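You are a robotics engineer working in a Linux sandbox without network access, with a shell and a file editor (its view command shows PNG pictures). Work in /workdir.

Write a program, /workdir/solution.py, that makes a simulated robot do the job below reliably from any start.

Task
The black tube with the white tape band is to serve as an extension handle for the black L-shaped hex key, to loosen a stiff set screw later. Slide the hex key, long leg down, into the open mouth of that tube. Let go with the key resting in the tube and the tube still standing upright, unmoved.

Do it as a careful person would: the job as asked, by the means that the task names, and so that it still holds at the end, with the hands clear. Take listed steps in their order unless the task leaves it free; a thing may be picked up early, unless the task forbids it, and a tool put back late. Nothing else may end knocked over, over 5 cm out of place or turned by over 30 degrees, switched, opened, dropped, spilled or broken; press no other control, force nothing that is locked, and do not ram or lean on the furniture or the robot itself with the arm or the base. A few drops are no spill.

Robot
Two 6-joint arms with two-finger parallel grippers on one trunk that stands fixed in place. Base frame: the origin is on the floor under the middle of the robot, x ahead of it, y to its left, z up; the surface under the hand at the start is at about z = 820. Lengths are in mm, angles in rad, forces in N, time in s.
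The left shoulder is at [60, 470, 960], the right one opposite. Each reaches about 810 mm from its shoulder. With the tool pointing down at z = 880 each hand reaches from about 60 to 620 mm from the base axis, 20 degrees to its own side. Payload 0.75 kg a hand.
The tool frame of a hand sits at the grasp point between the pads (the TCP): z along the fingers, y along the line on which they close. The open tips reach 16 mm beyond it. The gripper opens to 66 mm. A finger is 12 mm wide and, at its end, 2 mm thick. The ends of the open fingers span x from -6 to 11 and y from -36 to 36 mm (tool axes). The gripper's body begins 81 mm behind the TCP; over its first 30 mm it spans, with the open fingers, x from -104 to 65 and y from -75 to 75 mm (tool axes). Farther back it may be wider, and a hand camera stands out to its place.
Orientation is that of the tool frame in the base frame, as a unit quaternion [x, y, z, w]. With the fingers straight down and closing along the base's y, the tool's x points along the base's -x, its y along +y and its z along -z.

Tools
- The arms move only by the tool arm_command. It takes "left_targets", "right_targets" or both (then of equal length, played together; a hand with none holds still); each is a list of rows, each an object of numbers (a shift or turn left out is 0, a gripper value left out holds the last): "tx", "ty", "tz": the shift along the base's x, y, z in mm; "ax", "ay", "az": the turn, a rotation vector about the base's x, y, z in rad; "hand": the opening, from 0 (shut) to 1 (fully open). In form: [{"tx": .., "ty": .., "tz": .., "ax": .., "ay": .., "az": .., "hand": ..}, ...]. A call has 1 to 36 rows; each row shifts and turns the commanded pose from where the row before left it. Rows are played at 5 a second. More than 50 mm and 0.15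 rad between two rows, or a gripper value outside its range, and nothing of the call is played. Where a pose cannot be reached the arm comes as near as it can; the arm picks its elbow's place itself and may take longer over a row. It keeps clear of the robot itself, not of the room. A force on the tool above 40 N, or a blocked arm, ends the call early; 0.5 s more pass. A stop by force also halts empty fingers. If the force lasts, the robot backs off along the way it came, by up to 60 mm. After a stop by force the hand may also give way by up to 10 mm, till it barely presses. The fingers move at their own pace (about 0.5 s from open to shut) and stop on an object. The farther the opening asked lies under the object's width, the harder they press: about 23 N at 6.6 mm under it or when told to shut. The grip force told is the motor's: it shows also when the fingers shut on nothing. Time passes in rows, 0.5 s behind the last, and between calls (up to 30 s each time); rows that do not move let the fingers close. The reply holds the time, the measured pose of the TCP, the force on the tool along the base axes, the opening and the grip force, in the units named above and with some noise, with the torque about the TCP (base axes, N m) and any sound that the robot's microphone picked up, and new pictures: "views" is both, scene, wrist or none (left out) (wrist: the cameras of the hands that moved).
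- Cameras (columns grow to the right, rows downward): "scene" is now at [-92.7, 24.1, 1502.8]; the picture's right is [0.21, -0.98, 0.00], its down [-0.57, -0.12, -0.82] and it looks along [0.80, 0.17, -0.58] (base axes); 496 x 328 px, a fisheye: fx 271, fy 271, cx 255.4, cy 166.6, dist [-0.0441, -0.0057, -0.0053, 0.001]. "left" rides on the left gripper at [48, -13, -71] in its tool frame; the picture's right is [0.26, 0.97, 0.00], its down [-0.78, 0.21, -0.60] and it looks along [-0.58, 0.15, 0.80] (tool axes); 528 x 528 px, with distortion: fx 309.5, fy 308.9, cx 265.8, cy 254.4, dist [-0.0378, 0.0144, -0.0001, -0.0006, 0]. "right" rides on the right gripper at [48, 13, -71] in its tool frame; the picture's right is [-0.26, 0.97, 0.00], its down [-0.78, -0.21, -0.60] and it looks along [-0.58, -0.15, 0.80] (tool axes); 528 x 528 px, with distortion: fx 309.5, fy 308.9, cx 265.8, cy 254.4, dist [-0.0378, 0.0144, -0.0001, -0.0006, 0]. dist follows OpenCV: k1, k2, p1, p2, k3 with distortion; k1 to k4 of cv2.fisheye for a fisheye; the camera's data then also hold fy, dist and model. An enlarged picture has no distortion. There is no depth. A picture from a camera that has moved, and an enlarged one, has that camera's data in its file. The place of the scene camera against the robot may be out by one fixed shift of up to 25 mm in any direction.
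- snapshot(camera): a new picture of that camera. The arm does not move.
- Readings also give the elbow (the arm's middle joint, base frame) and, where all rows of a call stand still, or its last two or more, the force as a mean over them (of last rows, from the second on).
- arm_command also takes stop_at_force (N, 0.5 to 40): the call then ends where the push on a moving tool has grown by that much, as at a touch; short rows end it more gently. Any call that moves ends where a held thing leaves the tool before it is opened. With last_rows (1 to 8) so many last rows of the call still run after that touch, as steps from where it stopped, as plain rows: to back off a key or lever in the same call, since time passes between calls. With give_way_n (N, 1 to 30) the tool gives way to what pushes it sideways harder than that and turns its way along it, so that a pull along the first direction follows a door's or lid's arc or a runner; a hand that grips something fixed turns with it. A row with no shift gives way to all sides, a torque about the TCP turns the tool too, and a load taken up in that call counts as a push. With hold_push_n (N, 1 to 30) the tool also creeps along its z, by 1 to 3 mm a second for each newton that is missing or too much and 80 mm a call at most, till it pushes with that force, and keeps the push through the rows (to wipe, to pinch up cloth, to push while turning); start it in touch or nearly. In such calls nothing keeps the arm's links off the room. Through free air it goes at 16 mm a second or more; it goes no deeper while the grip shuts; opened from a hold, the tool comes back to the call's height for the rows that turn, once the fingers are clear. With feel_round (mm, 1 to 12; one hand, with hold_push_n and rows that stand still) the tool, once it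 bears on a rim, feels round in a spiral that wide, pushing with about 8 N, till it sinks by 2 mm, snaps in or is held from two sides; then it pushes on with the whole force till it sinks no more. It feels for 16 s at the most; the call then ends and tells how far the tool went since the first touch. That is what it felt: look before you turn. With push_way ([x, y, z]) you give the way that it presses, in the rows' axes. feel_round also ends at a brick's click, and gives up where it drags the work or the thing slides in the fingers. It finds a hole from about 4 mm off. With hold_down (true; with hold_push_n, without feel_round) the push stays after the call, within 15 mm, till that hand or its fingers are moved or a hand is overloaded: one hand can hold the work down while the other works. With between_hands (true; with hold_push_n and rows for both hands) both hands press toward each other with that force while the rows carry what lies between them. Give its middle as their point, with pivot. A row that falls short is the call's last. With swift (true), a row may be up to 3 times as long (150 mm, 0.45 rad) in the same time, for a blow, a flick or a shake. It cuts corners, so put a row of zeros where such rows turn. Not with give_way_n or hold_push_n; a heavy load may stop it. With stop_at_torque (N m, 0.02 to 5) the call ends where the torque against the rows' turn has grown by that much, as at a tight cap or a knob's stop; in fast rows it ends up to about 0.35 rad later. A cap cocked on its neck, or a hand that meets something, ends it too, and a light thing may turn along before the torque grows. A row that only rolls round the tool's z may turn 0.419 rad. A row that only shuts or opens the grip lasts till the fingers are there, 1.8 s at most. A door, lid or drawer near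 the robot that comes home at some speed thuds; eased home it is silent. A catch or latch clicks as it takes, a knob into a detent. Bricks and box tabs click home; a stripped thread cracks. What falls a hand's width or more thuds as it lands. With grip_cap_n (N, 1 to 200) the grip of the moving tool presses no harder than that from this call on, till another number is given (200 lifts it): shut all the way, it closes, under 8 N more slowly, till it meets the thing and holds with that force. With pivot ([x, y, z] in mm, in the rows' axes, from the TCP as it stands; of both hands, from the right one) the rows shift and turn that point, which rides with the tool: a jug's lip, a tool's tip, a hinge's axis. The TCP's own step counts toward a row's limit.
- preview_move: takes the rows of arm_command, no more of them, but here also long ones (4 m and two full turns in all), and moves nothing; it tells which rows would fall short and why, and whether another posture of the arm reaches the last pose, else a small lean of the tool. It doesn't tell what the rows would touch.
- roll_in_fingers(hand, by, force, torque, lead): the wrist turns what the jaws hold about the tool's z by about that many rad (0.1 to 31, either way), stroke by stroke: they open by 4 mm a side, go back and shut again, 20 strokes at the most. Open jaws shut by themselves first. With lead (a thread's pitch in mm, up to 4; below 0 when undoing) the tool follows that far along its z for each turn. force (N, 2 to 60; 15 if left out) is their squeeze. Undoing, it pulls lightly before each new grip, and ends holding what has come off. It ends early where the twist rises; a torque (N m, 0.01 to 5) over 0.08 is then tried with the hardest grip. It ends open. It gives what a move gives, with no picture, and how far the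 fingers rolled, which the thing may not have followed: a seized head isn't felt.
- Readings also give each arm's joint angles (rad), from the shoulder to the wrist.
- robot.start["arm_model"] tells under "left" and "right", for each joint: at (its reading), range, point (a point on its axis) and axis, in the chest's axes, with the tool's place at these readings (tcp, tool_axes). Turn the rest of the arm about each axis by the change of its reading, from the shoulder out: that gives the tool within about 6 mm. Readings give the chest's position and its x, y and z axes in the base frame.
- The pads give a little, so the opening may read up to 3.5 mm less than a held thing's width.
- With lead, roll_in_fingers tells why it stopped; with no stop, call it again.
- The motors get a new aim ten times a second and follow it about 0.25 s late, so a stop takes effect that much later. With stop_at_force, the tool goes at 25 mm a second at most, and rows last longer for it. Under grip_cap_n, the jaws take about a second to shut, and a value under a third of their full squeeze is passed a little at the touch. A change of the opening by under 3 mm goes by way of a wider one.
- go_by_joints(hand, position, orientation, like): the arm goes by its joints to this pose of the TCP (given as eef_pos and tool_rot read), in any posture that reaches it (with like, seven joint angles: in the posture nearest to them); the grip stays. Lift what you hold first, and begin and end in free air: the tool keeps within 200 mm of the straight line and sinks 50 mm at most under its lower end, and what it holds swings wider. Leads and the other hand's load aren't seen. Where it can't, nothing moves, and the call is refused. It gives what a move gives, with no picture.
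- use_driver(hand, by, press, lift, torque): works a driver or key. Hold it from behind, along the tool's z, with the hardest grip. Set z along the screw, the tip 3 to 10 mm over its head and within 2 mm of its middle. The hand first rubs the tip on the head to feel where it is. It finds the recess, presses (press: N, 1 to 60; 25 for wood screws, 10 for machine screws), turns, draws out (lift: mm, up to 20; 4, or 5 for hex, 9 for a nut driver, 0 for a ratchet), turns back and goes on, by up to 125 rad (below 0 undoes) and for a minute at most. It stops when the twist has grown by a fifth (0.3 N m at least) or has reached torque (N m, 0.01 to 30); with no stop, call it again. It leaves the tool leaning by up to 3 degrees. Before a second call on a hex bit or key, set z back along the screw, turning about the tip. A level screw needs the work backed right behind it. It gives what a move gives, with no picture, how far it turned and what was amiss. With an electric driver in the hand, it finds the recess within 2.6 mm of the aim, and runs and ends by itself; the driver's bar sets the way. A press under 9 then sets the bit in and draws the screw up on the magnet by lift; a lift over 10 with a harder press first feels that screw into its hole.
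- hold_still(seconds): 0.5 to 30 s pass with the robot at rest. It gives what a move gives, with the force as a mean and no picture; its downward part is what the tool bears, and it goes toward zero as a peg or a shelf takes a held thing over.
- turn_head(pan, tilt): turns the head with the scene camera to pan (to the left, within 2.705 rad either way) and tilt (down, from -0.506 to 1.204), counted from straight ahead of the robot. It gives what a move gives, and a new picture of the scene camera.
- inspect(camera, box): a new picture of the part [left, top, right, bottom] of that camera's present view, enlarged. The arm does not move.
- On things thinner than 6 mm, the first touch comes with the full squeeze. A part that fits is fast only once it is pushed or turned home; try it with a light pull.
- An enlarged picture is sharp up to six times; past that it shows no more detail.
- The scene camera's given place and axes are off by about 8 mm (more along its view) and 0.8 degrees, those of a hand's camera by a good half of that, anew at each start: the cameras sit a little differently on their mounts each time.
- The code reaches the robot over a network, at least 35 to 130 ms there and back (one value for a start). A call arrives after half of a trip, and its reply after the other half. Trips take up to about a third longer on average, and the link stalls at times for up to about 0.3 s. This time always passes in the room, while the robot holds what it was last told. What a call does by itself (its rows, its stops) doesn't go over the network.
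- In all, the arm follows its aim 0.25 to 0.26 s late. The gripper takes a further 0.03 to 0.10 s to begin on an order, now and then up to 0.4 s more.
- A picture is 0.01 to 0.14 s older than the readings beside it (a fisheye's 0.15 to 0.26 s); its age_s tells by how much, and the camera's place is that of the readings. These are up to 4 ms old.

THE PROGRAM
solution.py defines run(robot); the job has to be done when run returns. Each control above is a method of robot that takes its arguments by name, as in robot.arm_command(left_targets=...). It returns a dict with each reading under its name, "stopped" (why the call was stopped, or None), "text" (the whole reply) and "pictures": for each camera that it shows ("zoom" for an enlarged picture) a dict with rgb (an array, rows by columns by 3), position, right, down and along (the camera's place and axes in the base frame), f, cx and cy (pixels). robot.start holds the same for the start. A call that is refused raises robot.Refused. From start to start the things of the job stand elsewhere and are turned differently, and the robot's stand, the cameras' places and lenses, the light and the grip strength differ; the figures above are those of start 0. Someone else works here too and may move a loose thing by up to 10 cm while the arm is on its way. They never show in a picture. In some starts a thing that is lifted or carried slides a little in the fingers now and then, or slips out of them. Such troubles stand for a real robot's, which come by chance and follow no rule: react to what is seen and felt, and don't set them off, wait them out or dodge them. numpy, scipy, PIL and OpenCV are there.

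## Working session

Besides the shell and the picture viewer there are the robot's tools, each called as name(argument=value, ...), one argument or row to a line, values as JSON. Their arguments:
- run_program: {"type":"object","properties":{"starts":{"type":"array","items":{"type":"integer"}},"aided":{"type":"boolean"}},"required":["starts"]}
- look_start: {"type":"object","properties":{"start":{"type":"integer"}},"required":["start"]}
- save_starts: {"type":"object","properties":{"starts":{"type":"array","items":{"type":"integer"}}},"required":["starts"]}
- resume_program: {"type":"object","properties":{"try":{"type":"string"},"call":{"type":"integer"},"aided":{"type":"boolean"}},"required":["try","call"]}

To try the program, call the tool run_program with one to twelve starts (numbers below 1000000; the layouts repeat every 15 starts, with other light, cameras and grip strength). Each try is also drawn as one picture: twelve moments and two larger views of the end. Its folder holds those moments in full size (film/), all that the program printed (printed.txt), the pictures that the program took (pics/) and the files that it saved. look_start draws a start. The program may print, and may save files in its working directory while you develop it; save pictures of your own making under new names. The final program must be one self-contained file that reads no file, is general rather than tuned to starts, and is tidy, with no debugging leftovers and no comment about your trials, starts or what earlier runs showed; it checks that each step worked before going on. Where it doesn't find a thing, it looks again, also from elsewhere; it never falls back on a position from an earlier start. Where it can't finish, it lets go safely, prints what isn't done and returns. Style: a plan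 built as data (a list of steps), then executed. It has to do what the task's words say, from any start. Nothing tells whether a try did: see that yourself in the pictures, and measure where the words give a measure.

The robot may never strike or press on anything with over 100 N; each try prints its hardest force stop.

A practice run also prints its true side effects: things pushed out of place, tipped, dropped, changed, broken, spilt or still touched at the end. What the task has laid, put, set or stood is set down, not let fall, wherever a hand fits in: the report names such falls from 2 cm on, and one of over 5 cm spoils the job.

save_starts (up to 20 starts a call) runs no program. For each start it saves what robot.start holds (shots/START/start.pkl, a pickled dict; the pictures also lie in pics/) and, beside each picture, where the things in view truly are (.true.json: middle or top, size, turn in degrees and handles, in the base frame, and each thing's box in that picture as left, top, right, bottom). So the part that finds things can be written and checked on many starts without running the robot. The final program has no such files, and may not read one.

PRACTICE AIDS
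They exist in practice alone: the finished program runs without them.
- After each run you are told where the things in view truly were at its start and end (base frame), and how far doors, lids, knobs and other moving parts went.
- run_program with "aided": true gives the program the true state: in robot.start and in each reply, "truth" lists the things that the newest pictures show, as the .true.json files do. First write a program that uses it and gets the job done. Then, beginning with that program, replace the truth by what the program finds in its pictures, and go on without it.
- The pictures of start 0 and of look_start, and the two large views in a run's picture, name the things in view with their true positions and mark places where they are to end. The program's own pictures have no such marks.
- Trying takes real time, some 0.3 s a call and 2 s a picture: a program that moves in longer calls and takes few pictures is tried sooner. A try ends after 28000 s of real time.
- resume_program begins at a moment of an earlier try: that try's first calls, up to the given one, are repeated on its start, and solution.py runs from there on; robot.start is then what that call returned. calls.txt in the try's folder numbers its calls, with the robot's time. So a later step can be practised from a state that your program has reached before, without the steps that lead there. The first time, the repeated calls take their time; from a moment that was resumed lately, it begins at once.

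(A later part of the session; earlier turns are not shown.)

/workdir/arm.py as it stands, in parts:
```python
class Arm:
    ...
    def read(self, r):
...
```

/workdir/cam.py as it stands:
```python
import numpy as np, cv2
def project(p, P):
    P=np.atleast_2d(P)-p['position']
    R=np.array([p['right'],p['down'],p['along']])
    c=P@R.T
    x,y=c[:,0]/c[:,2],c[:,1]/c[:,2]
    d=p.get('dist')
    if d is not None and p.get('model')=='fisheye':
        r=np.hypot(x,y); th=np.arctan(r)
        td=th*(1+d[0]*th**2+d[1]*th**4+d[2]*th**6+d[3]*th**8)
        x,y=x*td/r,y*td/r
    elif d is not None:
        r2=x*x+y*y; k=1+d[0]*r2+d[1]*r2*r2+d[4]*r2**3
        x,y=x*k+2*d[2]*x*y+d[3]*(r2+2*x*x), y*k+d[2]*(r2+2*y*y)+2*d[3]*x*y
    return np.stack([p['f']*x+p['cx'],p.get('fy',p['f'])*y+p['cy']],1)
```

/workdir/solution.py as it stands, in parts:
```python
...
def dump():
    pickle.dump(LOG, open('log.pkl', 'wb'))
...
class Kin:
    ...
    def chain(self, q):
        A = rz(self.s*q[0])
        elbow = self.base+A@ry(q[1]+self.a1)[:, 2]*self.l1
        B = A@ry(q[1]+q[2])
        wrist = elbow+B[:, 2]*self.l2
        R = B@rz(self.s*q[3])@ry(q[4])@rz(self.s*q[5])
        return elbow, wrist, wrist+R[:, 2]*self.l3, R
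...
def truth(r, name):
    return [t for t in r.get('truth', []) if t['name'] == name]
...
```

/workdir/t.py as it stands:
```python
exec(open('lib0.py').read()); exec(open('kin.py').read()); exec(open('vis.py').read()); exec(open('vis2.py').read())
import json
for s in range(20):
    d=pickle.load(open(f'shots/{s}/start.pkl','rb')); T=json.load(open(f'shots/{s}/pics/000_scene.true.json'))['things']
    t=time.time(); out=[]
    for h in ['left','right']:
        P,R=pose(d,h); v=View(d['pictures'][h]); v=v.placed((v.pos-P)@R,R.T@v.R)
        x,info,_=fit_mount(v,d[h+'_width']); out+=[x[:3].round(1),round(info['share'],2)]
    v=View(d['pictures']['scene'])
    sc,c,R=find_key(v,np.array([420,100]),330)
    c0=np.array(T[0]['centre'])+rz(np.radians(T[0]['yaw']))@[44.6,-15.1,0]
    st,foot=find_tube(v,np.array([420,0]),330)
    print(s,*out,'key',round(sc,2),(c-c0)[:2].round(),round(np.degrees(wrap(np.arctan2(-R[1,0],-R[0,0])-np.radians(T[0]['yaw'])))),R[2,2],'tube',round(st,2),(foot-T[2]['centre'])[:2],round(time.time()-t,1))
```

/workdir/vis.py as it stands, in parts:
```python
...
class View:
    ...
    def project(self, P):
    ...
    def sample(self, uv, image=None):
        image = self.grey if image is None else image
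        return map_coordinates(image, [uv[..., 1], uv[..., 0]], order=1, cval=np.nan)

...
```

View /workdir/tmp/m.png

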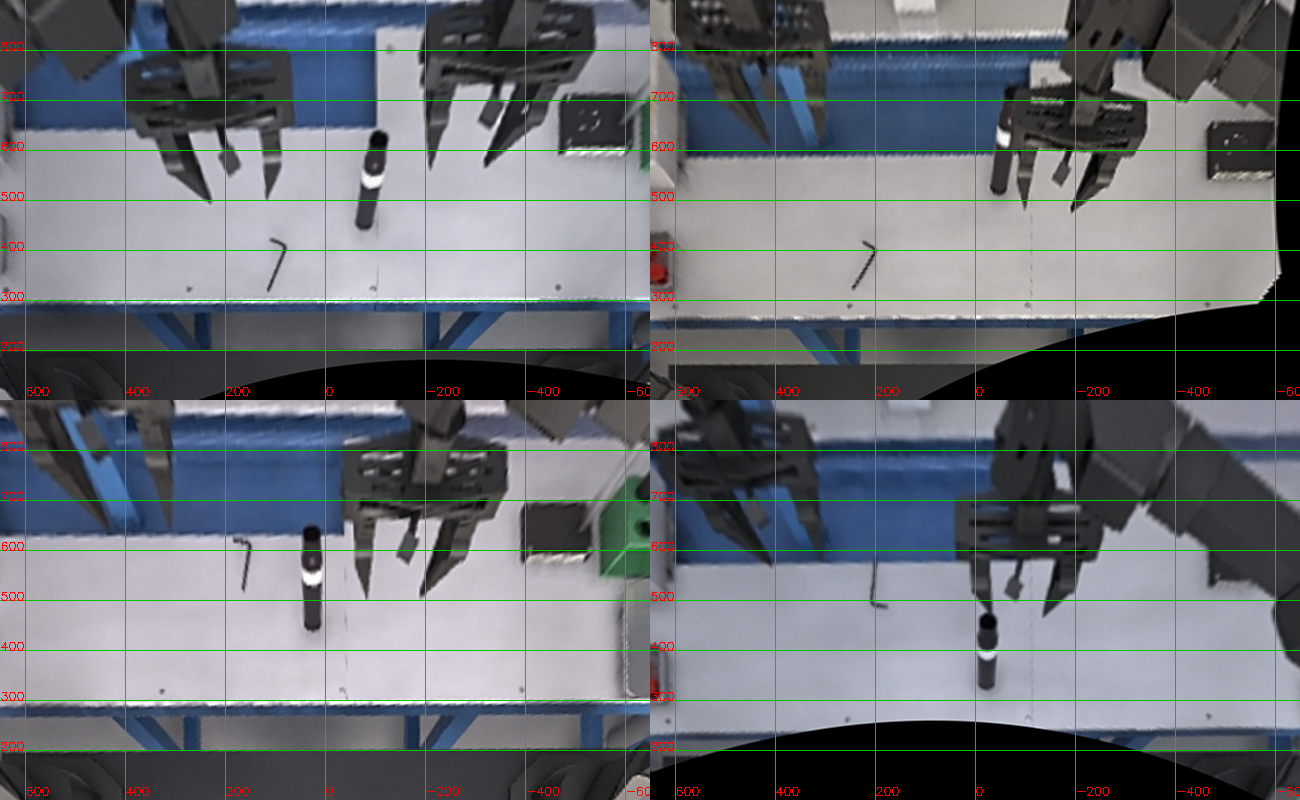

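```bash
cd /workdir && cat > a3.py <<'EOF'
for f in ['lib0.py','kin.py','vis.py','vis2.py']: exec(open(f).read())
# carve: ground cells whose vertical column looks light blue in all cameras
for s in range(15):
    st = pickle.load(open(f'shots/{s}/start.pkl','rb'))
    X,Y=np.meshgrid(np.arange(480,900,5.),np.arange(150,560,5.))
    ok=np.ones(X.shape); out=[]
    for cam,zs in (('scene',np.arange(1100,1500,20.)),('left',np.arange(850,1100,20.))):
        v=View(st['pictures'][cam]); f=v.rgb.astype('float32')
        blue=((f[...,2]-f[...,0])>45)&(f[...,1]>105)
        P=np.stack(np.broadcast_arrays(X[...,None],Y[...,None],zs),-1)
        g=v.sample(v.project(P),blue.astype('float32'))
        with np.errstate(all='ignore'):
            sc=np.nansum(g,-1)/np.maximum(np.isfinite(g).sum(-1),4)
        ok=ok*(sc>0.7*sc.max())
    m=ok>0
    print(s,(X[m].min(),X[m].max(),Y[m].min(),Y[m].max()) if m.any() else None)
EOF
python a3.py
```

```text
0 (np.float64(570.0), np.float64(895.0), np.float64(285.0), np.float64(465.0))
1 None
2 None
3 (np.float64(560.0), np.float64(895.0), np.float64(340.0), np.float64(550.0))
4 (np.float64(580.0), np.float64(895.0), np.float64(290.0), np.float64(410.0))
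5 None
6 (np.float64(575.0), np.float64(890.0), np.float64(280.0), np.float64(485.0))
7 None
8 None
9 None
10 (np.float64(515.0), np.float64(895.0), np.float64(270.0), np.float64(495.0))
11 (np.float64(520.0), np.float64(695.0), np.float64(320.0), np.float64(430.0))
12 (np.float64(525.0), np.float64(715.0), np.float64(225.0), np.float64(340.0))
13 None
14 None
```

```bash
cd /workdir && for f in $(ls runs/*/pics/*zoom*.json | head -8); do echo $f; python -c "
import json,cv2,sys
d=json.load(open('$f')); print(cv2.imread('$f'.replace('.json','.png')).shape, {k:d[k] for k in d if k not in('right','down')})"; done; grep -n inspect e*.py; python - <<'EOF'
import pickle
st=pickle.load(open('shots/0/start.pkl','rb'))
print(st.keys()); print({k:v for k,v in st['pictures']['scene'].items() if k!='rgb'})
log=pickle.load(open('runs/007_start2/log.pkl','rb'))
print(log[0][1].keys(), log[0][1]['text']); print(log[4][1]['text'])
EOF
cat runs/007_start0/printed.txt | cut -c1-400
```

```text
runs/002_start0/pics/001_zoom.json
(496, 496, 3) {'position': [-92.7, 24.1, 1502.8], 'along': [0.7984, 0.1678, -0.5782], 'f': 1751.2, 'cx': -258.9, 'cy': -182.2, 'age_s': 0.223}
runs/002_start0/pics/002_zoom.json
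(528, 528, 3) {'position': [222.5, 95.6, 1150.6], 'along': [0.5736, 0.161, -0.8032], 'f': 1341.0, 'cx': 376.8, 'cy': 677.3, 'age_s': 0.028}
runs/002_start0/pics/003_zoom.json
(528, 528, 3) {'position': [266.3, -150.2, 1143.9], 'along': [0.5736, -0.1586, -0.8037], 'f': 1231.1, 'cx': -216.0, 'cy': 342.5, 'age_s': 0.019}
runs/002_start0/pics/004_zoom.json
(496, 496, 3) {'position': [-92.7, 24.1, 1502.8], 'along': [0.7984, 0.1678, -0.5782], 'f': 1225.8, 'cx': 286.2, 'cy': 112.0, 'age_s': 0.229}
runs/002_start0/pics/040_zoom.json
(496, 496, 3) {'position': [-92.7, 24.1, 1502.8], 'along': [0.7984, 0.1678, -0.5782], 'f': 1225.8, 'cx': 286.2, 'cy': 112.0, 'age_s': 0.226}
runs/004_start9/pics/006_zoom.json
(496, 496, 3) {'position': [-98.3, -0.1, 1487.5], 'along': [0.7304, -0.0007, -0.683], 'f': 914.8, 'cx': 592.0, 'cy': 163.8, 'age_s': 0.251}
runs/004_start9/pics/008_zoom.json
(496, 496, 3) {'position': [-98.3, -0.1, 1487.5], 'along': [0.7304, -0.0006, -0.683], 'f': 914.8, 'cx': 592.0, 'cy': 163.8, 'age_s': 0.244}
runs/004_start9/pics/011_zoom.json
(496, 496, 3) {'position': [-98.3, -0.1, 1487.5], 'along': [0.7304, -0.0007, -0.683], 'f': 914.8, 'cx': 592.0, 'cy': 163.8, 'age_s': 0.23}
e1.py:5:    r = keep('z', robot.inspect(camera='scene', box=[295, 195, 360, 260]))
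e1.py:8:    r = keep('z2', robot.inspect(camera='left', box=[180, 100, 300, 220]))
e1.py:10:    r = keep('z3', robot.inspect(camera='right', box=[320, 170, 450, 300]))
e1.py:11:    r = keep('z4', robot.inspect(camera='scene', box=[195, 150, 300, 240]))
e1.py:18:    r = keep('z5', robot.inspect(camera='scene', box=[195, 150, 300, 240]))
e3.py:14:        return keep('zoom', robot.inspect(camera=cam, box=[int(uv[0]-half), int(uv[1]-half), int(uv[0]+half), int(uv[1]+half)]))
e3.py:26:            keep('zoom', robot.inspect(camera='left', box=[130, 120, 410, 400]))
e3.py:30:    keep('zoom', robot.inspect(camera='scene', box=[120, 10, 400, 290]))
e3.py:31:    keep('zoom', robot.inspect(camera='scene', box=[100, 60, 260, 220]))
e3.py:32:    keep('zoom', robot.inspect(camera='scene', box=[250, 60, 410, 220]))
e4.py:13:        r = keep('zoom', robot.inspect(camera='scene', box=[int(uv[0]-half), int(uv[1]-half), int(uv[0]+half), int(uv[1]+half)]))
dict_keys(['stopped', 'text', 'time_s', 'left_eef_pos', 'left_tool_rot', 'left_force', 'left_moment', 'left_width', 'left_grasp_force', 'left_joint angles', 'left_elbow', 'right_eef_pos', 'right_tool_rot', 'right_force', 'right_moment', 'right_width', 'right_grasp_force', 'right_joint angles', 'right_elbow', 'chest position', 'chest axes', 'head pan, tilt', 'pictures', 'arm_model'])
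{'position': array([ -92.7,   24.1, 1502.8]), 'right': array([ 0.2057, -0.9786,  0.    ]), 'down': array([-0.5659, -0.1189, -0.8159]), 'along': array([ 0.7984,  0.1678, -0.5782]), 'f': 271.0, 'cx': 255.4, 'cy': 166.6, 'fy': 271.0, 'dist': array([-0.0441, -0.0057, -0.0053,  0.001 ]), 'model': 'fisheye', 'age_s': 0.22}
dict_keys(['stopped', 'text', 'taken', 'truth', 'pictures']) taken
time_s: 25.1
left_eef_pos: [304.5, 144.0, 876.2]
left_tool_rot: [0.954, 0.298, -0.023, 0.0]
left_force: [-1.3, 1.3, -9.1]
left_moment: [-0.39, -0.21, 0.03]
left_width: 4.4
left_grasp_force: 20.9
left_joint angles: [0.908, 0.321, 0.0, 1.775, 0.047, 1.063, -1.653]
left_elbow: [155.3, 349.0, 1224.3]
right_eef_pos: [250.5, -380.3, 1064.9]
right_tool_rot: [0.0, 1.0, 0.006, -0.003]
right_force: [4.0, 1.7, 1.1]
right_moment: [-0.06, -0.05, -0.02]
right_width: 66.0
right_grasp_force: 0.1
right_joint angles: [0.428, -0.49, 0.0, 2.021, 0.014, 1.613, 0.428]
right_elbow: [-23.5, -508.2, 1252.4]
left joints allow a turn about the tool's z of: [1.396, -4.712]
chest position: [-0.0, 0.0, 960.2]
chest axes: [[1.0, 0.0, 0.0], [0.0, 1.0, 0.0], [0.0, 0.0, 1.0]]
head pan, tilt: [0.248, 0.801]
left mount [-1.21  0.08  4.06  0.    0.    0.  ] 1.0
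right mount [-2.9  -2.37 -0.67 -0.01 -0.    0.01] 0.9761904761904762
key {'name': 'hex key', 'centre': [345.0, 95.0, 822.0], 'size': [95.0, 36.0, 5.0], 'yaw': -23.0, 'tilt': 0, 'foot_top_z': [820.0, 825.0], 'handles': [[330.0, 85.0, 822.0]]} [{'name': 'white-taped tube', 'centre': [427.0, -85.0, 896.0], 'size': [35.0, 35.0, 152.0], 'yaw': 129.0, 'tilt': 0, 'foot_top_z': [820.0, 972.0]}]
key {'name': 'hex key', 'centre': [345.0, 95.0, 822.0], 'size': [95.0, 36.0, 5.0], 'yaw': -23.0, 'tilt': 0, 'foot_top_z': [820.0, 825.0], 'handles': [[330.0, 85.0, 822.0]]} [{'name': 'white-taped tube', 'centre': [427.0, -85.0, 896.0], 'size': [35.0, 35.0, 152.0], 'yaw': 129.0, 'tilt': 0, 'foot_top_z': [820.0, 972.0]}]
  settle [np.float64(3.2), np.float64(3.1)] [-1.36 -0.23 -2.8 ] [-1.11 -9.41 -3.98  0.    0.    0.06]
0.6914822459220886
60 corner [407.78  31.91 819.57] normal [ -0.36   1.71 -57.27] yaw -19.35656407910212 0.875 [372.0, 52.0, 822.0]
  settle [np.float64(8.3), np.float64(3.8)] [ 1.03 -1.87 -3.18] [ -1.51 -33.66   3.63  -3.68   0.8   -0.62]
30 corner [409.77  31.89 820.33] normal [ -0.27   2.01 -57.26] yaw -19.455471891034325 0.9655172413793104 [372.0, 52.0, 822.0]
  settle [np.float64(4.0), np.float64(2.0)] [ 0.56 -1.27  1.38] [ -0.17 -21.85  -2.27  -4.7    0.02   2.53]
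8 corner [410.36  31.94 820.33] normal [ -0.44   2.73 -57.23] yaw -19.459901968616652 0.8488372093023255 [372.0, 52.0, 822.0]
2 [ 0.13  1.49 -1.66] [-16.5, 18.8, 0.1]
0 [0.85 0.99 0.63] [-14.2, 16.8, 4.5]
-1.5 [1.06 0.82 2.03] [10.9, -10.6, 14.8]
-3 [1.17 0.65 3.63] [-12.5, 17.5, 6.1]
-4.5 [1.28 0.58 5.13] [-16.6, 21.2, 8.2]
STOPPED stopped in row 1 (left hand): the force on the tool passed its limit at 40 N (the readings are from after the stop); the commanded pose is now the measured one
shut t 22.6 [420.5  61.6 835.9] [ 2.69 -1.22 70.19] F [-7.4, 8.2, -0.7] w 5.6 1.6 stopped in row 1 (left hand): the force on the tool passed its limit at 40 N (the readings are from after the stop); the commanded pose is now the measured one [0.857, 0.843, 0.0, 0.995, -0.024, 1.344, 2.087]
shut 22.6 5.6 stopped in row 1 (left hand): the force on the tool passed its limit at 40 N (the readings are from after the stop); the commanded pose is now the measured one [27.27 42.67 12.82] ['stops so far: 1, the hardest at 40 N', 'stopped in row 1 (left hand): the force on the tool passed its limit at 40 N (the readings are from after the stop); the commanded pose is now the measured one']
lift 24.2 4.9 None [31.12 42.19 60.86] ['stops so far: 1, the hardest at 40 N']
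Traceback (most recent call last):
  File "solution.py", line 440, in run
    L.glide(L.p+[0, 0, 220], L.R, views='wrist'); note('lift')
    ~~~~~~~^^^^^^^^^^^^^^^^^^^^^^^^^^^^^^^^^^^^^
  File "solution.py", line 376, in glide
    path = [self.q]+[self.near(self.p+(p-self.p)*t, turn(w*t)@self.R) for t in np.arange(1, n+1)/n]
                     ~~~~~~~~~^^^^^^^^^^^^^^^^^^^^^^^^^^^^^^^^^^^^^^^
  File "solution.py", line 372, in near
    return min(sols, key=lambda q: np.abs(q-self.q).sum())
  File "solution.py", line 372, in <lambda>
    return min(sols, key=lambda q: np.abs(q-self.q).sum())
                                          ~^~~~~~~
TypeError: unsupported operand type(s) for -: 'NoneType' and 'float'
```

```bash
mkdir -p /workdir/src /workdir/old && cd /workdir && mv e?.py a?.py t.py cam.py fing.py old/ && cat > src/1_geometry.py <<'EOF'
"""Slides the hex key, long leg down, into the upright tube with the white tape band.

The key is taken from above by the end of its short leg, turned until its long leg hangs
straight down, steered into the tube by the hand's camera and let go on the rim.
Lengths are in mm, angles in rad; a pose is a 4 x 4 matrix.
"""
import copy
from collections import namedtuple
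from itertools import product

import cv2
import numpy as np
from numpy.linalg import inv, norm
from scipy.ndimage import gaussian_filter1d, map_coordinates
from scipy.spatial.transform import Rotation

BENCH = 820.0
TUBE_HEIGHT, TUBE_RADIUS, NECK_RADIUS, BORE_RADIUS = 152.0, 16.7, 14.1, 12.8
BAND = (91.0, 110.3)
LONG_LEG, SHORT_LEG, BEND, KEY_RADIUS = 92.1, 33.0, 8.0, 2.5
FINGERTIP = np.array([3.0, 0.0, 16.5])
FULL_OPENING = 66.0
X, Y, Z = np.eye(3)


class Setback(Exception):
    """A step found that it did not work."""


# ---------------------------------------------------------------- geometry

def unit(v):
    return v / np.maximum(norm(v, axis=-1, keepdims=True), 1e-9)


def wrap(angle):
    return (angle + np.pi) % (2 * np.pi) - np.pi


def pose(position=(0, 0, 0), turn=(0, 0, 0)):
    """Pose, or array of poses, from a position and a rotation vector."""
    position, turn = np.broadcast_arrays(np.asarray(position, float), np.asarray(turn, float))
    matrix = np.zeros(turn.shape[:-1] + (4, 4))
    rotations = Rotation.from_rotvec(turn.reshape(-1, 3).copy()).as_matrix()
    matrix[..., :3, :3] = rotations.reshape(turn.shape + (3,))
    matrix[..., :3, 3] = position
    matrix[..., 3, 3] = 1
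    return matrix


def spin(axis, angle):
    return pose(turn=np.multiply.outer(angle, axis))


def frame(position, axes):
    matrix = pose(position)
    matrix[:3, :3] = Rotation.from_matrix(np.transpose(axes)).as_matrix()
    return matrix


def place(matrix, points):
    """Points given in a frame (or in each of several frames), in the outer frame."""
    return points @ np.swapaxes(matrix[..., :3, :3], -1, -2) + matrix[..., None, :3, 3]


def difference(a, b):
    """Shift and rotation vector, along the outer axes, that lead from pose a to pose b."""
    return b[:3, 3] - a[:3, 3], Rotation.from_matrix(b[:3, :3] @ a[:3, :3].T).as_rotvec()


def between(a, b, step=10.0, turn_step=0.1):
    """Poses along the straight way from a (left out) to b."""
    shift, turn = difference(a, b)
    count = int(max(norm(shift) / step, norm(turn) / turn_step)) + 1
    share = np.arange(1, count + 1)[:, None] / count
    return pose(a[:3, 3] + share * shift, share * turn) @ pose(-a[:3, 3]) @ a


def grid(*axes):
    return np.stack(np.meshgrid(*axes, indexing="ij"), -1).reshape(-1, len(axes))


class Chain:
    """Kinematics of one arm, elbow up and wrist bent one way."""

    JOINTS = [0, 1, 3, 4, 5, 6]
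    WRIST_BEND = (0.22, 1.9)
    LEAST_ELBOW_BEND = 0.2

    def __init__(self, start, hand):
        model = start["arm_model"][hand]
        points, angles = np.array(model["point"]), model["at"]
        self.side = np.sign(model["axis"][0][2])
        self.shoulder = points[1] + np.round(start["chest position"])
        upper = spin(Z, -self.side * angles[0])[:3, :3] @ (points[3] - points[1])
        self.kink = np.arctan2(upper[0], upper[2]) - angles[1]
        self.links = norm(upper), norm(points[5] - points[3]), norm(model["tcp"] - points[5])
        self.limits = np.array(model["range"])[self.JOINTS].T
        self.limits[:, 4] = self.WRIST_BEND
        self.limits[0, 2] = self.kink + self.LEAST_ELBOW_BEND

    def frames(self, q):
        """Poses of forearm (at the elbow) and tool."""
        q = np.moveaxis(q, -1, 0)
        upper, fore, hand = (pose(length * Z) for length in self.links)
        elbow = (pose(self.shoulder) @ spin(Z, self.side * q[0]) @ spin(Y, q[1] + self.kink)
                 @ upper @ spin(Y, q[2] - self.kink))
        wrist = spin(Z, self.side * q[3]) @ spin(Y, q[4]) @ spin(Z, self.side * q[5])
        return elbow, elbow @ fore @ wrist @ hand

    def tool(self, q):
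        return self.frames(q)[1]

    def solve(self, tool):
        """Joint angles for one or several tool poses; NaN where the arm is too short."""
        upper, fore, hand = self.links
        wrist = tool[..., :3, 3] - hand * tool[..., :3, 2] - self.shoulder
        cosine = ((wrist ** 2).sum(-1) - upper ** 2 - fore ** 2) / (2 * upper * fore)
        bend = np.arccos(cosine.clip(-1, 1))
        heading = np.arctan2(wrist[..., 1], wrist[..., 0])
        pitch = (np.arctan2(norm(wrist[..., :2], axis=-1), wrist[..., 2])
                 - np.arctan2(fore * np.sin(bend), upper + fore * np.cos(bend)))
        rest = spin(Y, -pitch - bend) @ spin(Z, -heading) @ tool
        q = np.stack([self.side * heading, pitch - self.kink, bend + self.kink,
                      self.side * np.arctan2(rest[..., 1, 2], rest[..., 0, 2]),
                      np.arccos(rest[..., 2, 2].clip(-1, 1)),
                      self.side * np.arctan2(rest[..., 2, 1], -rest[..., 2, 0])], -1)
        return np.where(cosine[..., None] < 1, q, np.nan)

    def slack(self, q):
        """Least distance of any joint from its limits, over all given postures."""
        return np.nan_to_num(np.minimum(q - self.limits[0], self.limits[1] - q), nan=-1).min()

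EOF
cat > src/3_arm.py <<'EOF'

# ---------------------------------------------------------------- arm

class Arm:
    """One arm, with estimates of its joints' errors, sag and friction."""

    FRICTION = np.array([4, 16, 9, 5, 8, 4]) * 1e-3

    def __init__(self, robot, hand):
        self.robot, self.hand = robot, hand
        self.chain = Chain(robot.start, hand)
        self.read(robot.start)
        self.told = self.chain.tool(self.q)
        self.offset = np.zeros(6)
        self.lag = np.c_[np.zeros(6), self.FRICTION]
        self.lag_cov = np.array([np.diag([friction, friction / 4]) ** 2 for friction in self.FRICTION])

    def read(self, reply):
        self.q = np.array(reply[self.hand + "_joint angles"])[Chain.JOINTS]
        self.opening = reply[self.hand + "_width"]

    @property
    def tool(self):
        return self.chain.tool(self.q + self.offset)

    def joints(self, tool):
        return self.chain.solve(tool) - self.offset

    def command(self, poses, opening=None, **options):
        """Plays the poses as rows; raises Setback if the robot stops short."""
        rows = []
        for goal in poses:
            for step in between(self.told, goal, 48.0, 0.145):
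                rows.append(dict(zip(("tx", "ty", "tz", "ax", "ay", "az"),
                                     np.r_[difference(self.told, step)].tolist())))
                self.told = step
                if opening is not None:
                    rows[-1]["hand"] = opening / FULL_OPENING
        for first in range(0, len(rows), 36):
            reply = self.robot.arm_command(**{self.hand + "_targets": rows[first:first + 36]}, **options)
            self.read(reply)
            if reply["stopped"]:
                self.told = self.chain.tool(self.q)
                raise Setback(reply["stopped"])

    def follow(self, path, learn=True):
        """Runs through joint postures, leading each joint by its sag and its friction."""
        path = np.vstack([self.q, path])
        steps = np.diff(path, axis=0)
        ways = np.sign(steps) * (np.ptp(path, axis=0) > 6e-4)
        leads = self.lag[:, 0] + ways * self.lag[:, 1]
        aims = np.vstack([path[0] + leads[0], path[1:] + leads])
        self.command(self.chain.tool(aims))
        if learn:
            self.learn_lag(aims[-1] - self.q, self.q - path[0], ways[-1])

    def learn_lag(self, lead, travel, way):
        """Kalman update of each joint's sag and friction from the lead that it came to rest with."""
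        for j in range(6):
            spread = self.FRICTION[j] * (0.04 + 2.0 * norm(travel[:3]) + 0.5 * norm(travel[3:]))
            cov = self.lag_cov[j] + np.diag([spread, 0.1 * min(spread, self.FRICTION[j])]) ** 2
            slid = np.sign(travel[j]) if 1.5e-3 < abs(travel[j]) < 0.02 else way[j]
            if slid:
                model = np.array([1.0, slid])
                gain = cov @ model / (model @ cov @ model + 7e-4 ** 2)
                self.lag[j] += gain * (lead[j] - model @ self.lag[j])
                cov = cov - np.outer(gain, model @ cov)
            self.lag_cov[j] = cov
        self.lag[:, 1] = self.lag[:, 1].clip(0.2 * self.FRICTION, 3 * self.FRICTION)

    def line(self, start, goal, step=10.0):
        """Joint postures along a straight way, or None where the arm cannot follow it."""
        path = self.joints(np.concatenate([start[None], between(start, goal, step)]))
        if self.chain.slack(path[1:]) > -0.05 and np.abs(np.diff(path, axis=0)).max() < 1:
            return path[1:]
        return None

    def glide(self, goal, step=10.0, learn=True):
        path = self.line(self.tool, goal, step)
        if path is None:
            raise Setback("the arm cannot follow the way")
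        self.follow(path, learn)

    def settle(self, goal, within=1.0, tries=4):
        for _ in range(tries):
            if norm(difference(self.tool, goal)[0]) < within:
                return
            self.glide(goal)

    def grip(self, opening):
        self.command([self.told] * 2, opening)

EOF
cat > src/dev.py <<'EOF'

import pickle, traceback
np.set_printoptions(precision=2, suppress=True, linewidth=200)
class Spy:
    def __init__(self, robot):
        self._r, self.log, self.start, self.Refused = robot, [('start', {}, robot.start)], robot.start, robot.Refused
        self.truth = {}
        self.note(robot.start)
    def note(self, r):
        for t in r.get('truth', []): self.truth[t['name']] = t
    def __getattr__(self, name):
        def call(**kw):
            r = getattr(self._r, name)(**kw)
            self.log.append((name, kw, r)); self.note(r)
            odd = [l for l in r['text'].split('\n') if not l.startswith(('left', 'right', 'chest', 'head', 'time', 'taken', 'stops so', 'sound: none'))]
            if odd: print('  #%d' % (len(self.log)-1), name, ' | '.join(odd)[:200])
            return r
        return call
_run = run
def run(robot):
    global SPY
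    SPY = Spy(robot)
    try:
        _run(SPY)
    finally:
        pickle.dump(SPY.log, open('log.pkl', 'wb'))
EOF
cat > src/t_move.py <<'EOF'
def run(robot):
    L, R = Arm(robot, 'left'), Arm(robot, 'right')
    down = lambda p, yaw=0: pose(p) @ spin(Z, yaw) @ spin(Y, np.pi)
    R.glide(down([250, -380, 1080]), 40)
    rng = np.random.default_rng(0)
    def go(T):
        q = L.joints(T); n = int(np.abs(q-L.q).max()/0.12)+1
        L.follow(np.linspace(L.q, q, n+1)[1:]); print('go', q, L.q-q)
    def trial(T):
        out = []
        for i in range(9):
            G = pose(rng.normal(0, [12, 3, 12][i % 3], 3)*(i > 0)) @ T
            e = []
            for k in range(3):
                L.glide(G); e.append(norm(difference(L.tool, G)[0]))
            out.append(e)
        print(np.array(out).T.round(1)); print('lag', L.lag.T*1000)
    T = down([380, 150, 1060], 1.0); go(T); trial(T)
    for p, az in (([420, 0, 1120], -0.6), ([450, -170, 1100], -0.85)):
        T = pose(p) @ spin(Z, az) @ spin(Y, np.pi/2) @ spin(Z, -np.pi/2)
        go(T); trial(T)
    e = []
    for i in range(1, 9):
        G = pose([0, 0, -10*i]) @ T; L.glide(G); e.append(difference(G, L.tool)[0])
    print(np.array(e).T.round(1))
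EOF
cat src/1_geometry.py src/3_arm.py src/t_move.py src/dev.py > solution.py && python - <<'EOF'
import pickle
exec(open('/workdir/solution.py').read())
st=pickle.load(open('/workdir/shots/0/start.pkl','rb'))
for h in ('left','right'):
    c=Chain(st,h); q=np.array(st[h+'_joint angles'])[c.JOINTS]
    print(c.tool(q)[:3,3], st[h+'_eef_pos'], c.solve(c.tool(q))-q, c.limits)
c=Chain(st,'left')
for p, az in (([420, 0, 1120], -0.6), ([450, -170, 1100], -0.85)):
    print(c.solve(pose(p) @ spin(Z, az) @ spin(Y, np.pi/2) @ spin(Z, -np.pi/2)))
EOF
```

```text
[ 269.3   109.32 1080.07] [268.8, 109.5, 1080.1] [ 0.  0. -0. -0.  0. -0.] [[-3.05 -1.82  0.4  -3.05  0.22 -3.05]
 [ 3.05  1.22  3.11  3.05  1.9   3.05]]
[ 314.57 -163.93 1072.5 ] [314.2, -163.7, 1072.7] [-0.  0. -0. -0.  0.  0.] [[-3.05 -1.82  0.4  -3.05  0.22 -3.05]
 [ 3.05  1.22  3.11  3.05  1.9   3.05]]
[ 1.07  0.25  1.72 -2.22  0.61 -2.39]
[ 1.09  0.79  0.88 -1.95  0.25 -2.75]
```

run_program(
  starts=[1,2],
  aided=true,
)

```text
start 1: the program crashed; ended at 86 s after 65 calls; force stops 0; side effects: none; picture: runs/008_start1/film.png
truly, at the start (base frame, mm): hex key middle [396.0, 77.0, 822.0], turned 14.0 degrees; short tube top [285.0, -98.0, 831.0], turned -88.0 degrees; white-taped tube middle [285.0, -98.0, 896.0], turned -88.0 degrees
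truly, at the end (base frame, mm): hex key middle [396.0, 77.0, 822.0], turned 14.0 degrees; short tube top [285.0, -98.0, 831.0], turned -88.0 degrees; white-taped tube middle [285.0, -98.0, 896.0], turned -88.0 degrees; gauge plunger middle [550.0, -550.0, 1096.0], slid to -0.0 (shut 0.0, open 45.0)
truly, parts that move: gauge plunger slides from 0 (shut) to 45 (open) mm: -0 at the start, -0 to -0 on the way, -0 at the end
go [ 0.79  0.33  1.12 -0.    1.69  1.79] [ 0.01  0.01 -0.01 -0.01  0.    0.  ]
[[3.1 1.1 2.6 2.3 0.7 1.8 1.  1.3 2.6]
 [3.  1.7 1.4 1.2 0.7 1.9 0.8 1.9 1. ]
 [2.  1.3 0.8 1.1 0.3 1.7 1.  0.6 0.8]]
lag [[-6.88 -7.3  -0.64 15.01 -5.01 -6.77]
 [ 3.18 13.77  5.32  1.89  2.52  4.82]]
go [ 1.07  0.25  1.72 -2.22  0.61 -2.39] [-0.    0.01 -0.    0.03  0.01 -0.02]
[[0.5 0.9 1.2 5.6 4.  4.3 2.5 1.  2.1]
 [0.6 0.8 1.1 2.1 1.3 1.1 2.2 2.6 0.2]
 [1.4 0.5 5.  1.5 0.5 1.3 1.2 2.7 0.2]]
lag [[ -5.78 -18.35   1.99 -10.67 -14.09  14.89]
 [  3.14  15.63   4.91   1.82   4.13   2.94]]
go [ 1.09  0.79  0.88 -1.95  0.25 -2.75] [ 0.   -0.    0.01 -0.02  0.    0.03]
Traceback (most recent call last):
  File "solution.py", line 274, in run
    _run(SPY)
    ~~~~^^^^^
  File "solution.py", line 246, in run
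    go(T); trial(T)
           ~~~~~^^^
  File "solution.py", line 240, in trial
    L.glide(G); e.append(norm(difference(L.tool, G)[0]))
    ~~~~~~~^^^
  File "solution.py", line 214, in glide
    raise Setback("the arm cannot follow the way")
<run_path>.Setback: the arm cannot follow the way

start 2: the program crashed; ended at 86 s after 65 calls; force stops 0; side effects: none; picture: runs/008_start2/film.png
truly, at the start (base frame, mm): hex key middle [343.0, 117.0, 822.0], turned 126.0 degrees; short tube top [376.0, -3.0, 831.0], turned -70.0 degrees; white-taped tube middle [376.0, -3.0, 896.0], turned -70.0 degrees
truly, at the end (base frame, mm): hex key middle [343.0, 117.0, 822.0], turned 126.0 degrees; short tube top [376.0, -3.0, 831.0], turned -70.0 degrees; white-taped tube middle [376.0, -3.0, 896.0], turned -70.0 degrees; gauge plunger middle [600.0, -500.0, 1096.0], slid to -0.0 (shut 0.0, open 45.0)
truly, parts that move: gauge plunger slides from 0 (shut) to 45 (open) mm: -0 at the start, -0 to -0 on the way, -0 at the end
go [ 0.79  0.33  1.12 -0.    1.69  1.79] [ 0.    0.01 -0.   -0.01 -0.   -0.  ]
[[4.3 1.9 2.3 1.4 2.2 2.  0.8 0.9 0.7]
 [2.9 1.8 2.4 1.5 5.3 1.2 1.6 1.8 1.4]
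 [3.3 1.3 1.3 3.5 0.5 1.  2.3 1.4 1.4]]
lag [[ -8.17 -10.66  -3.34  13.56  -4.85  -8.15]
 [  2.45  16.71   5.78   1.     2.42   3.15]]
go [ 1.07  0.25  1.72 -2.22  0.61 -2.39] [ 0.    0.01 -0.01  0.04  0.02 -0.02]
[[ 0.2  1.8  5.2  0.4  2.8  3.8  1.9 10.3  0.4]
 [ 1.7  1.5  0.8  0.8  1.   1.3  1.6  4.3  1.1]
 [ 0.1  6.7  1.   4.3  1.   1.2  1.3  1.8  3.8]]
lag [[ -7.68 -17.31   3.16 -26.8  -17.57  25.02]
 [  2.34  14.37   6.18   1.     2.8    0.8 ]]
go [ 1.09  0.79  0.88 -1.95  0.25 -2.75] [-0.    0.    0.01 -0.02  0.    0.02]
Traceback (most recent call last):
  File "solution.py", line 274, in run
    _run(SPY)
    ~~~~^^^^^
  File "solution.py", line 246, in run
    go(T); trial(T)
           ~~~~~^^^
  File "solution.py", line 240, in trial
    L.glide(G); e.append(norm(difference(L.tool, G)[0]))
    ~~~~~~~^^^
  File "solution.py", line 214, in glide
    raise Setback("the arm cannot follow the way")
<run_path>.Setback: the arm cannot follow the way
```

```bash
cd /workdir && cat > src/t_hyst.py <<'EOF'
def run(robot):
    L, R = Arm(robot, 'left'), Arm(robot, 'right')
    down = lambda p, yaw=0: pose(p) @ spin(Z, yaw) @ spin(Y, np.pi)
    R.glide(down([250, -380, 1080]), 40)
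    def sync(T):
        L.read(robot.go_by_joints(hand='left', position=T[:3, 3].tolist(), orientation=Rotation.from_matrix(T[:3, :3]).as_quat().tolist())); L.told = T
    sync(down([380, 150, 1060], 1.0))
    data = []
    for T in (L.told, pose([420, 0, 1120]) @ spin(Z, -0.6) @ spin(Y, np.pi/2) @ spin(Z, -np.pi/2)):
        q0 = L.joints(T); n = int(np.abs(q0-L.q).max()/0.12)+1
        L.command(L.chain.tool(np.linspace(L.q, q0, n+1)[1:]))
        seq = list(range(0, 41, 4))+[40]*3+list(range(36, -41, -4))+[-40]*2+[40, 40, -40, -40, 0, 30, -20, 35]
        for c in seq:
            L.command(L.chain.tool((q0+c*1e-3)[None]))
            r = SPY.log[-1][2]
            data.append(np.r_[r['time_s'], c, (L.q-q0)*1e3])
    np.save('hyst.npy', data)
EOF
cat src/1_geometry.py src/3_arm.py src/t_hyst.py src/dev.py > solution.py
```

```text
(no output)
```

run_program(
  starts=[1,2],
  aided=true,
)

```text
start 1: the program ran to its end; ended at 91 s after 93 calls; force stops 0; side effects: none; picture: runs/009_start1/film.png
truly, at the start (base frame, mm): hex key middle [396.0, 77.0, 822.0], turned 14.0 degrees; short tube top [285.0, -98.0, 831.0], turned -88.0 degrees; white-taped tube middle [285.0, -98.0, 896.0], turned -88.0 degrees
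truly, at the end (base frame, mm): hex key middle [396.0, 77.0, 822.0], turned 14.0 degrees; short tube top [285.0, -98.0, 831.0], turned -88.0 degrees; white-taped tube middle [285.0, -98.0, 896.0], turned -88.0 degrees; gauge plunger middle [550.0, -550.0, 1096.0], slid to -0.0 (shut 0.0, open 45.0)
truly, parts that move: gauge plunger slides from 0 (shut) to 45 (open) mm: -0 at the start, -0 to -0 on the way, -0 at the end

start 2: the program ran to its end; ended at 91 s after 93 calls; force stops 0; side effects: none; picture: runs/009_start2/film.png
truly, at the start (base frame, mm): hex key middle [343.0, 117.0, 822.0], turned 126.0 degrees; short tube top [376.0, -3.0, 831.0], turned -70.0 degrees; white-taped tube middle [376.0, -3.0, 896.0], turned -70.0 degrees
truly, at the end (base frame, mm): hex key middle [343.0, 117.0, 822.0], turned 126.0 degrees; short tube top [376.0, -3.0, 831.0], turned -70.0 degrees; white-taped tube middle [376.0, -3.0, 896.0], turned -70.0 degrees; gauge plunger middle [600.0, -500.0, 1096.0], slid to -0.0 (shut 0.0, open 45.0)
truly, parts that move: gauge plunger slides from 0 (shut) to 45 (open) mm: -0 at the start, -0 to -0 on the way, -0 at the end
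```

```bash
cd /workdir && python - <<'EOF'
import numpy as np
np.set_printoptions(linewidth=250,suppress=True)
for s in (1,2):
    d=np.load(f'runs/009_start{s}/hyst.npy'); n=len(d)//2
    for part in (d[:n],d[n:]):
        for row in part.T[1:]: print(' '.join('%3d'%round(v) for v in row))
        print()
EOF
```

```text
  0   4   8  12  16  20  24  28  32  36  40  40  40  40  36  32  28  24  20  16  12   8   4   0  -4  -8 -12 -16 -20 -24 -28 -32 -36 -40 -40 -40  40  40 -40 -40   0  30 -20  35
  4   4   7   9  14  16  21  25  32  34  39  39  39  39  39  35  32  27  23  18  14  13   7   2  -1  -3  -8 -14 -17 -21 -26 -29 -33 -40 -40 -40  37  37 -33 -36   0  27 -14  35
  6   6  17  17  24  26  31  34  38  41  45  45  45  45  45  45  45  45  45  45  45  43  43  40  34  34  29  26  22  20  15   6   3  -2  -2  -2  43  45  -1  -1   1  33  27  36
 10  10  10  14  19  21  21  24  30  33  40  42  42  44  44  44  37  33  31  23  23  16  14  14   9   4  -2  -3  -9 -16 -19 -21 -23 -24 -24 -26  37  38 -26 -30   4  30 -17  44
  0   2   5  10  14  19  23  24  28  33  37  37  37  37  38  35  28  28  24  19  16   9   9   5   3  -7  -9 -10 -16 -19 -23 -26 -35 -35 -35 -35  37  38 -33 -33  -5  28 -19  31
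  3   3  10  10  17  19  20  24  26  34  34  34  34  34  34  33  33  31  24  22  19  15  12   1  -4  -4  -8 -11 -14 -16 -21 -30 -34 -39 -39 -39  31  33 -34 -35 -11  22  -9  24
 -5   2   4   6   9  11  16  21  27  28  34  34  34  34  34  34  30  27  23  20  16  14   9   4   0  -3  -7 -12 -13 -17 -24 -26 -31 -36 -36 -36  34  34 -33 -34  -1  27 -12  34

  0   4   8  12  16  20  24  28  32  36  40  40  40  40  36  32  28  24  20  16  12   8   4   0  -4  -8 -12 -16 -20 -24 -28 -32 -36 -40 -40 -40  40  40 -40 -40   0  30 -20  35
 -3  -1   4   8  11  15  18  22  29  32  37  37  37  37  37  34  30  27  23  20  16  11   4   2  -5  -6 -12 -13 -19 -24 -24 -31 -36 -38 -40 -40  36  36 -36 -38  -3  25 -13  34
 41  41  41  41  41  41  41  41  41  41  45  45  46  46  46  46  46  46  46  45  45  45  45  43  38  33  31  27  19  15  13   8   5  -1  -1  -1  45  46  -1  -1   6  34  22  39
 -2   1   6  12  15  19  22  27  33  34  40  40  41  41  41  41  40  36  31  26  22  20  17  12  12   8   1  -2  -8 -11 -18 -20 -25 -27 -27 -29  33  33 -30 -30  -4  26 -11  27
  5   5   6  10   8   8  19  26  27  43  43  41  41  41  43  29  33  31  27  27  17   6   1   1 -13 -11 -18 -15 -13 -21 -16 -32 -32 -37 -37 -37  47  48 -21 -34   3  24   3  50
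  4   0   4   4  13  18  18  20  25  34  34  34  34  34  34  34  28  25  23  16  14   9   4  -1  -3 -10 -15 -15 -28 -29 -33 -33 -43 -43 -43 -43  28  30 -38 -38  -7  20 -17  28
 11  11  12  16  28  33  30  28  30  35  39  40  40  40  37  40  33  25  16  12  16  18  16   5  12   2   0 -14 -19 -17 -35 -24 -33 -36 -36 -36  26  28 -49 -40  -3  35 -33  18

  0   4   8  12  16  20  24  28  32  36  40  40  40  40  36  32  28  24  20  16  12   8   4   0  -4  -8 -12 -16 -20 -24 -28 -32 -36 -40 -40 -40  40  40 -40 -40   0  30 -20  35
  2   2   7   7  13  18  20  27  30  34  37  39  39  39  35  35  32  28  23  20  18  11   7   6   0  -5  -8 -14 -17 -17 -26 -31 -33 -36 -36 -36  34  35 -40 -40   0  28 -17  30
  8   8  12  19  20  24  27  29  36  38  43  43  43  43  43  45  45  45  45  45  45  43  43  43  36  31  29  22  17  15  15   8   5  -1  -1  -2  45  46  -6  -8  -2  29  19  40
 10  10  13  15  17  22  27  36  36  41  43  45  45  45  45  45  36  36  34  25  24  18  15  11   8   5  -1  -1  -4 -15 -23 -23 -25 -25 -25 -27  45  46 -15 -16   8  38  -1  39
  2   3   3  12  14  17  24  28  31  35  38  38  38  38  40  37  28  30  24  19  10  10  10   0  -3  -5  -9 -10 -16 -24 -24 -24 -33 -33 -38 -38  38  40 -33 -33  -3  26 -16  35
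  4   4   4   7  11  12  18  19  26  28  33  33  33  33  35  35  35  28  23  23  14  12   9   5   4  -2  -5 -14 -21 -19 -21 -29 -31 -36 -36 -36  28  30 -40 -42 -10  18 -15  23
 -5   4   7   7  14  20  23  28  30  34  39  39  39  39  35  34  30  25  21  16  14   7   2   0  -1  -7 -10 -15 -20 -22 -29 -34 -36 -38 -38 -38  34  35 -41 -43  -5  27 -17  27

  0   4   8  12  16  20  24  28  32  36  40  40  40  40  36  32  28  24  20  16  12   8   4   0  -4  -8 -12 -16 -20 -24 -28 -32 -36 -40 -40 -40  40  40 -40 -40   0  30 -20  35
 -3  -1   2   8   8  16  18  22  25  29  37  37  37  37  37  30  29  23  20  16  15   9   6   2  -1  -5 -10 -13 -17 -20 -26 -31 -36 -40 -40 -40  39  39 -38 -40  -8  25 -17  29
 43  43  41  41  41  41  41  41  41  41  48  48  48  48  48  50  50  50  48  48  48  48  45  43  36  33  26  22  19  19  15   8   3  -1  -1  -1  45  46  -2  -4  -1  36  24  45
 -2  -1   6  12  17  19  22  27  34  40  40  40  40  40  40  40  38  29  29  24  20  15  13   8   6   5   1  -2  -9 -13 -16 -20 -22 -25 -27 -27  43  45 -18 -20   3  27 -13  31
 -2   5   5  -2  -2  12  19  22  24  24  45  47  47  47  48  26  27  31  22  26  19  17  17   6   8  -4  -2 -11  -6 -20 -28 -25 -35 -42 -42 -42  33  33 -44 -46 -13  24  -9  27
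 -5  -5  -3   6   7  20  20  20  23  28  34  34  35  35  35  30  25  14  14   7   7   4  -1  -1  -8 -10 -15 -19 -24 -26 -28 -38 -40 -45 -45 -45  39  42 -35 -38 -15  23 -24  28
  4   4  11  27  32  31  29  31  36  45  41  41  41  41  31  41  32  18  24   8   8   4  -4  -1 -11  -8 -13 -22 -29 -22 -22 -32 -32 -39 -39 -39  45  46 -24 -25   8  36 -20  39
```

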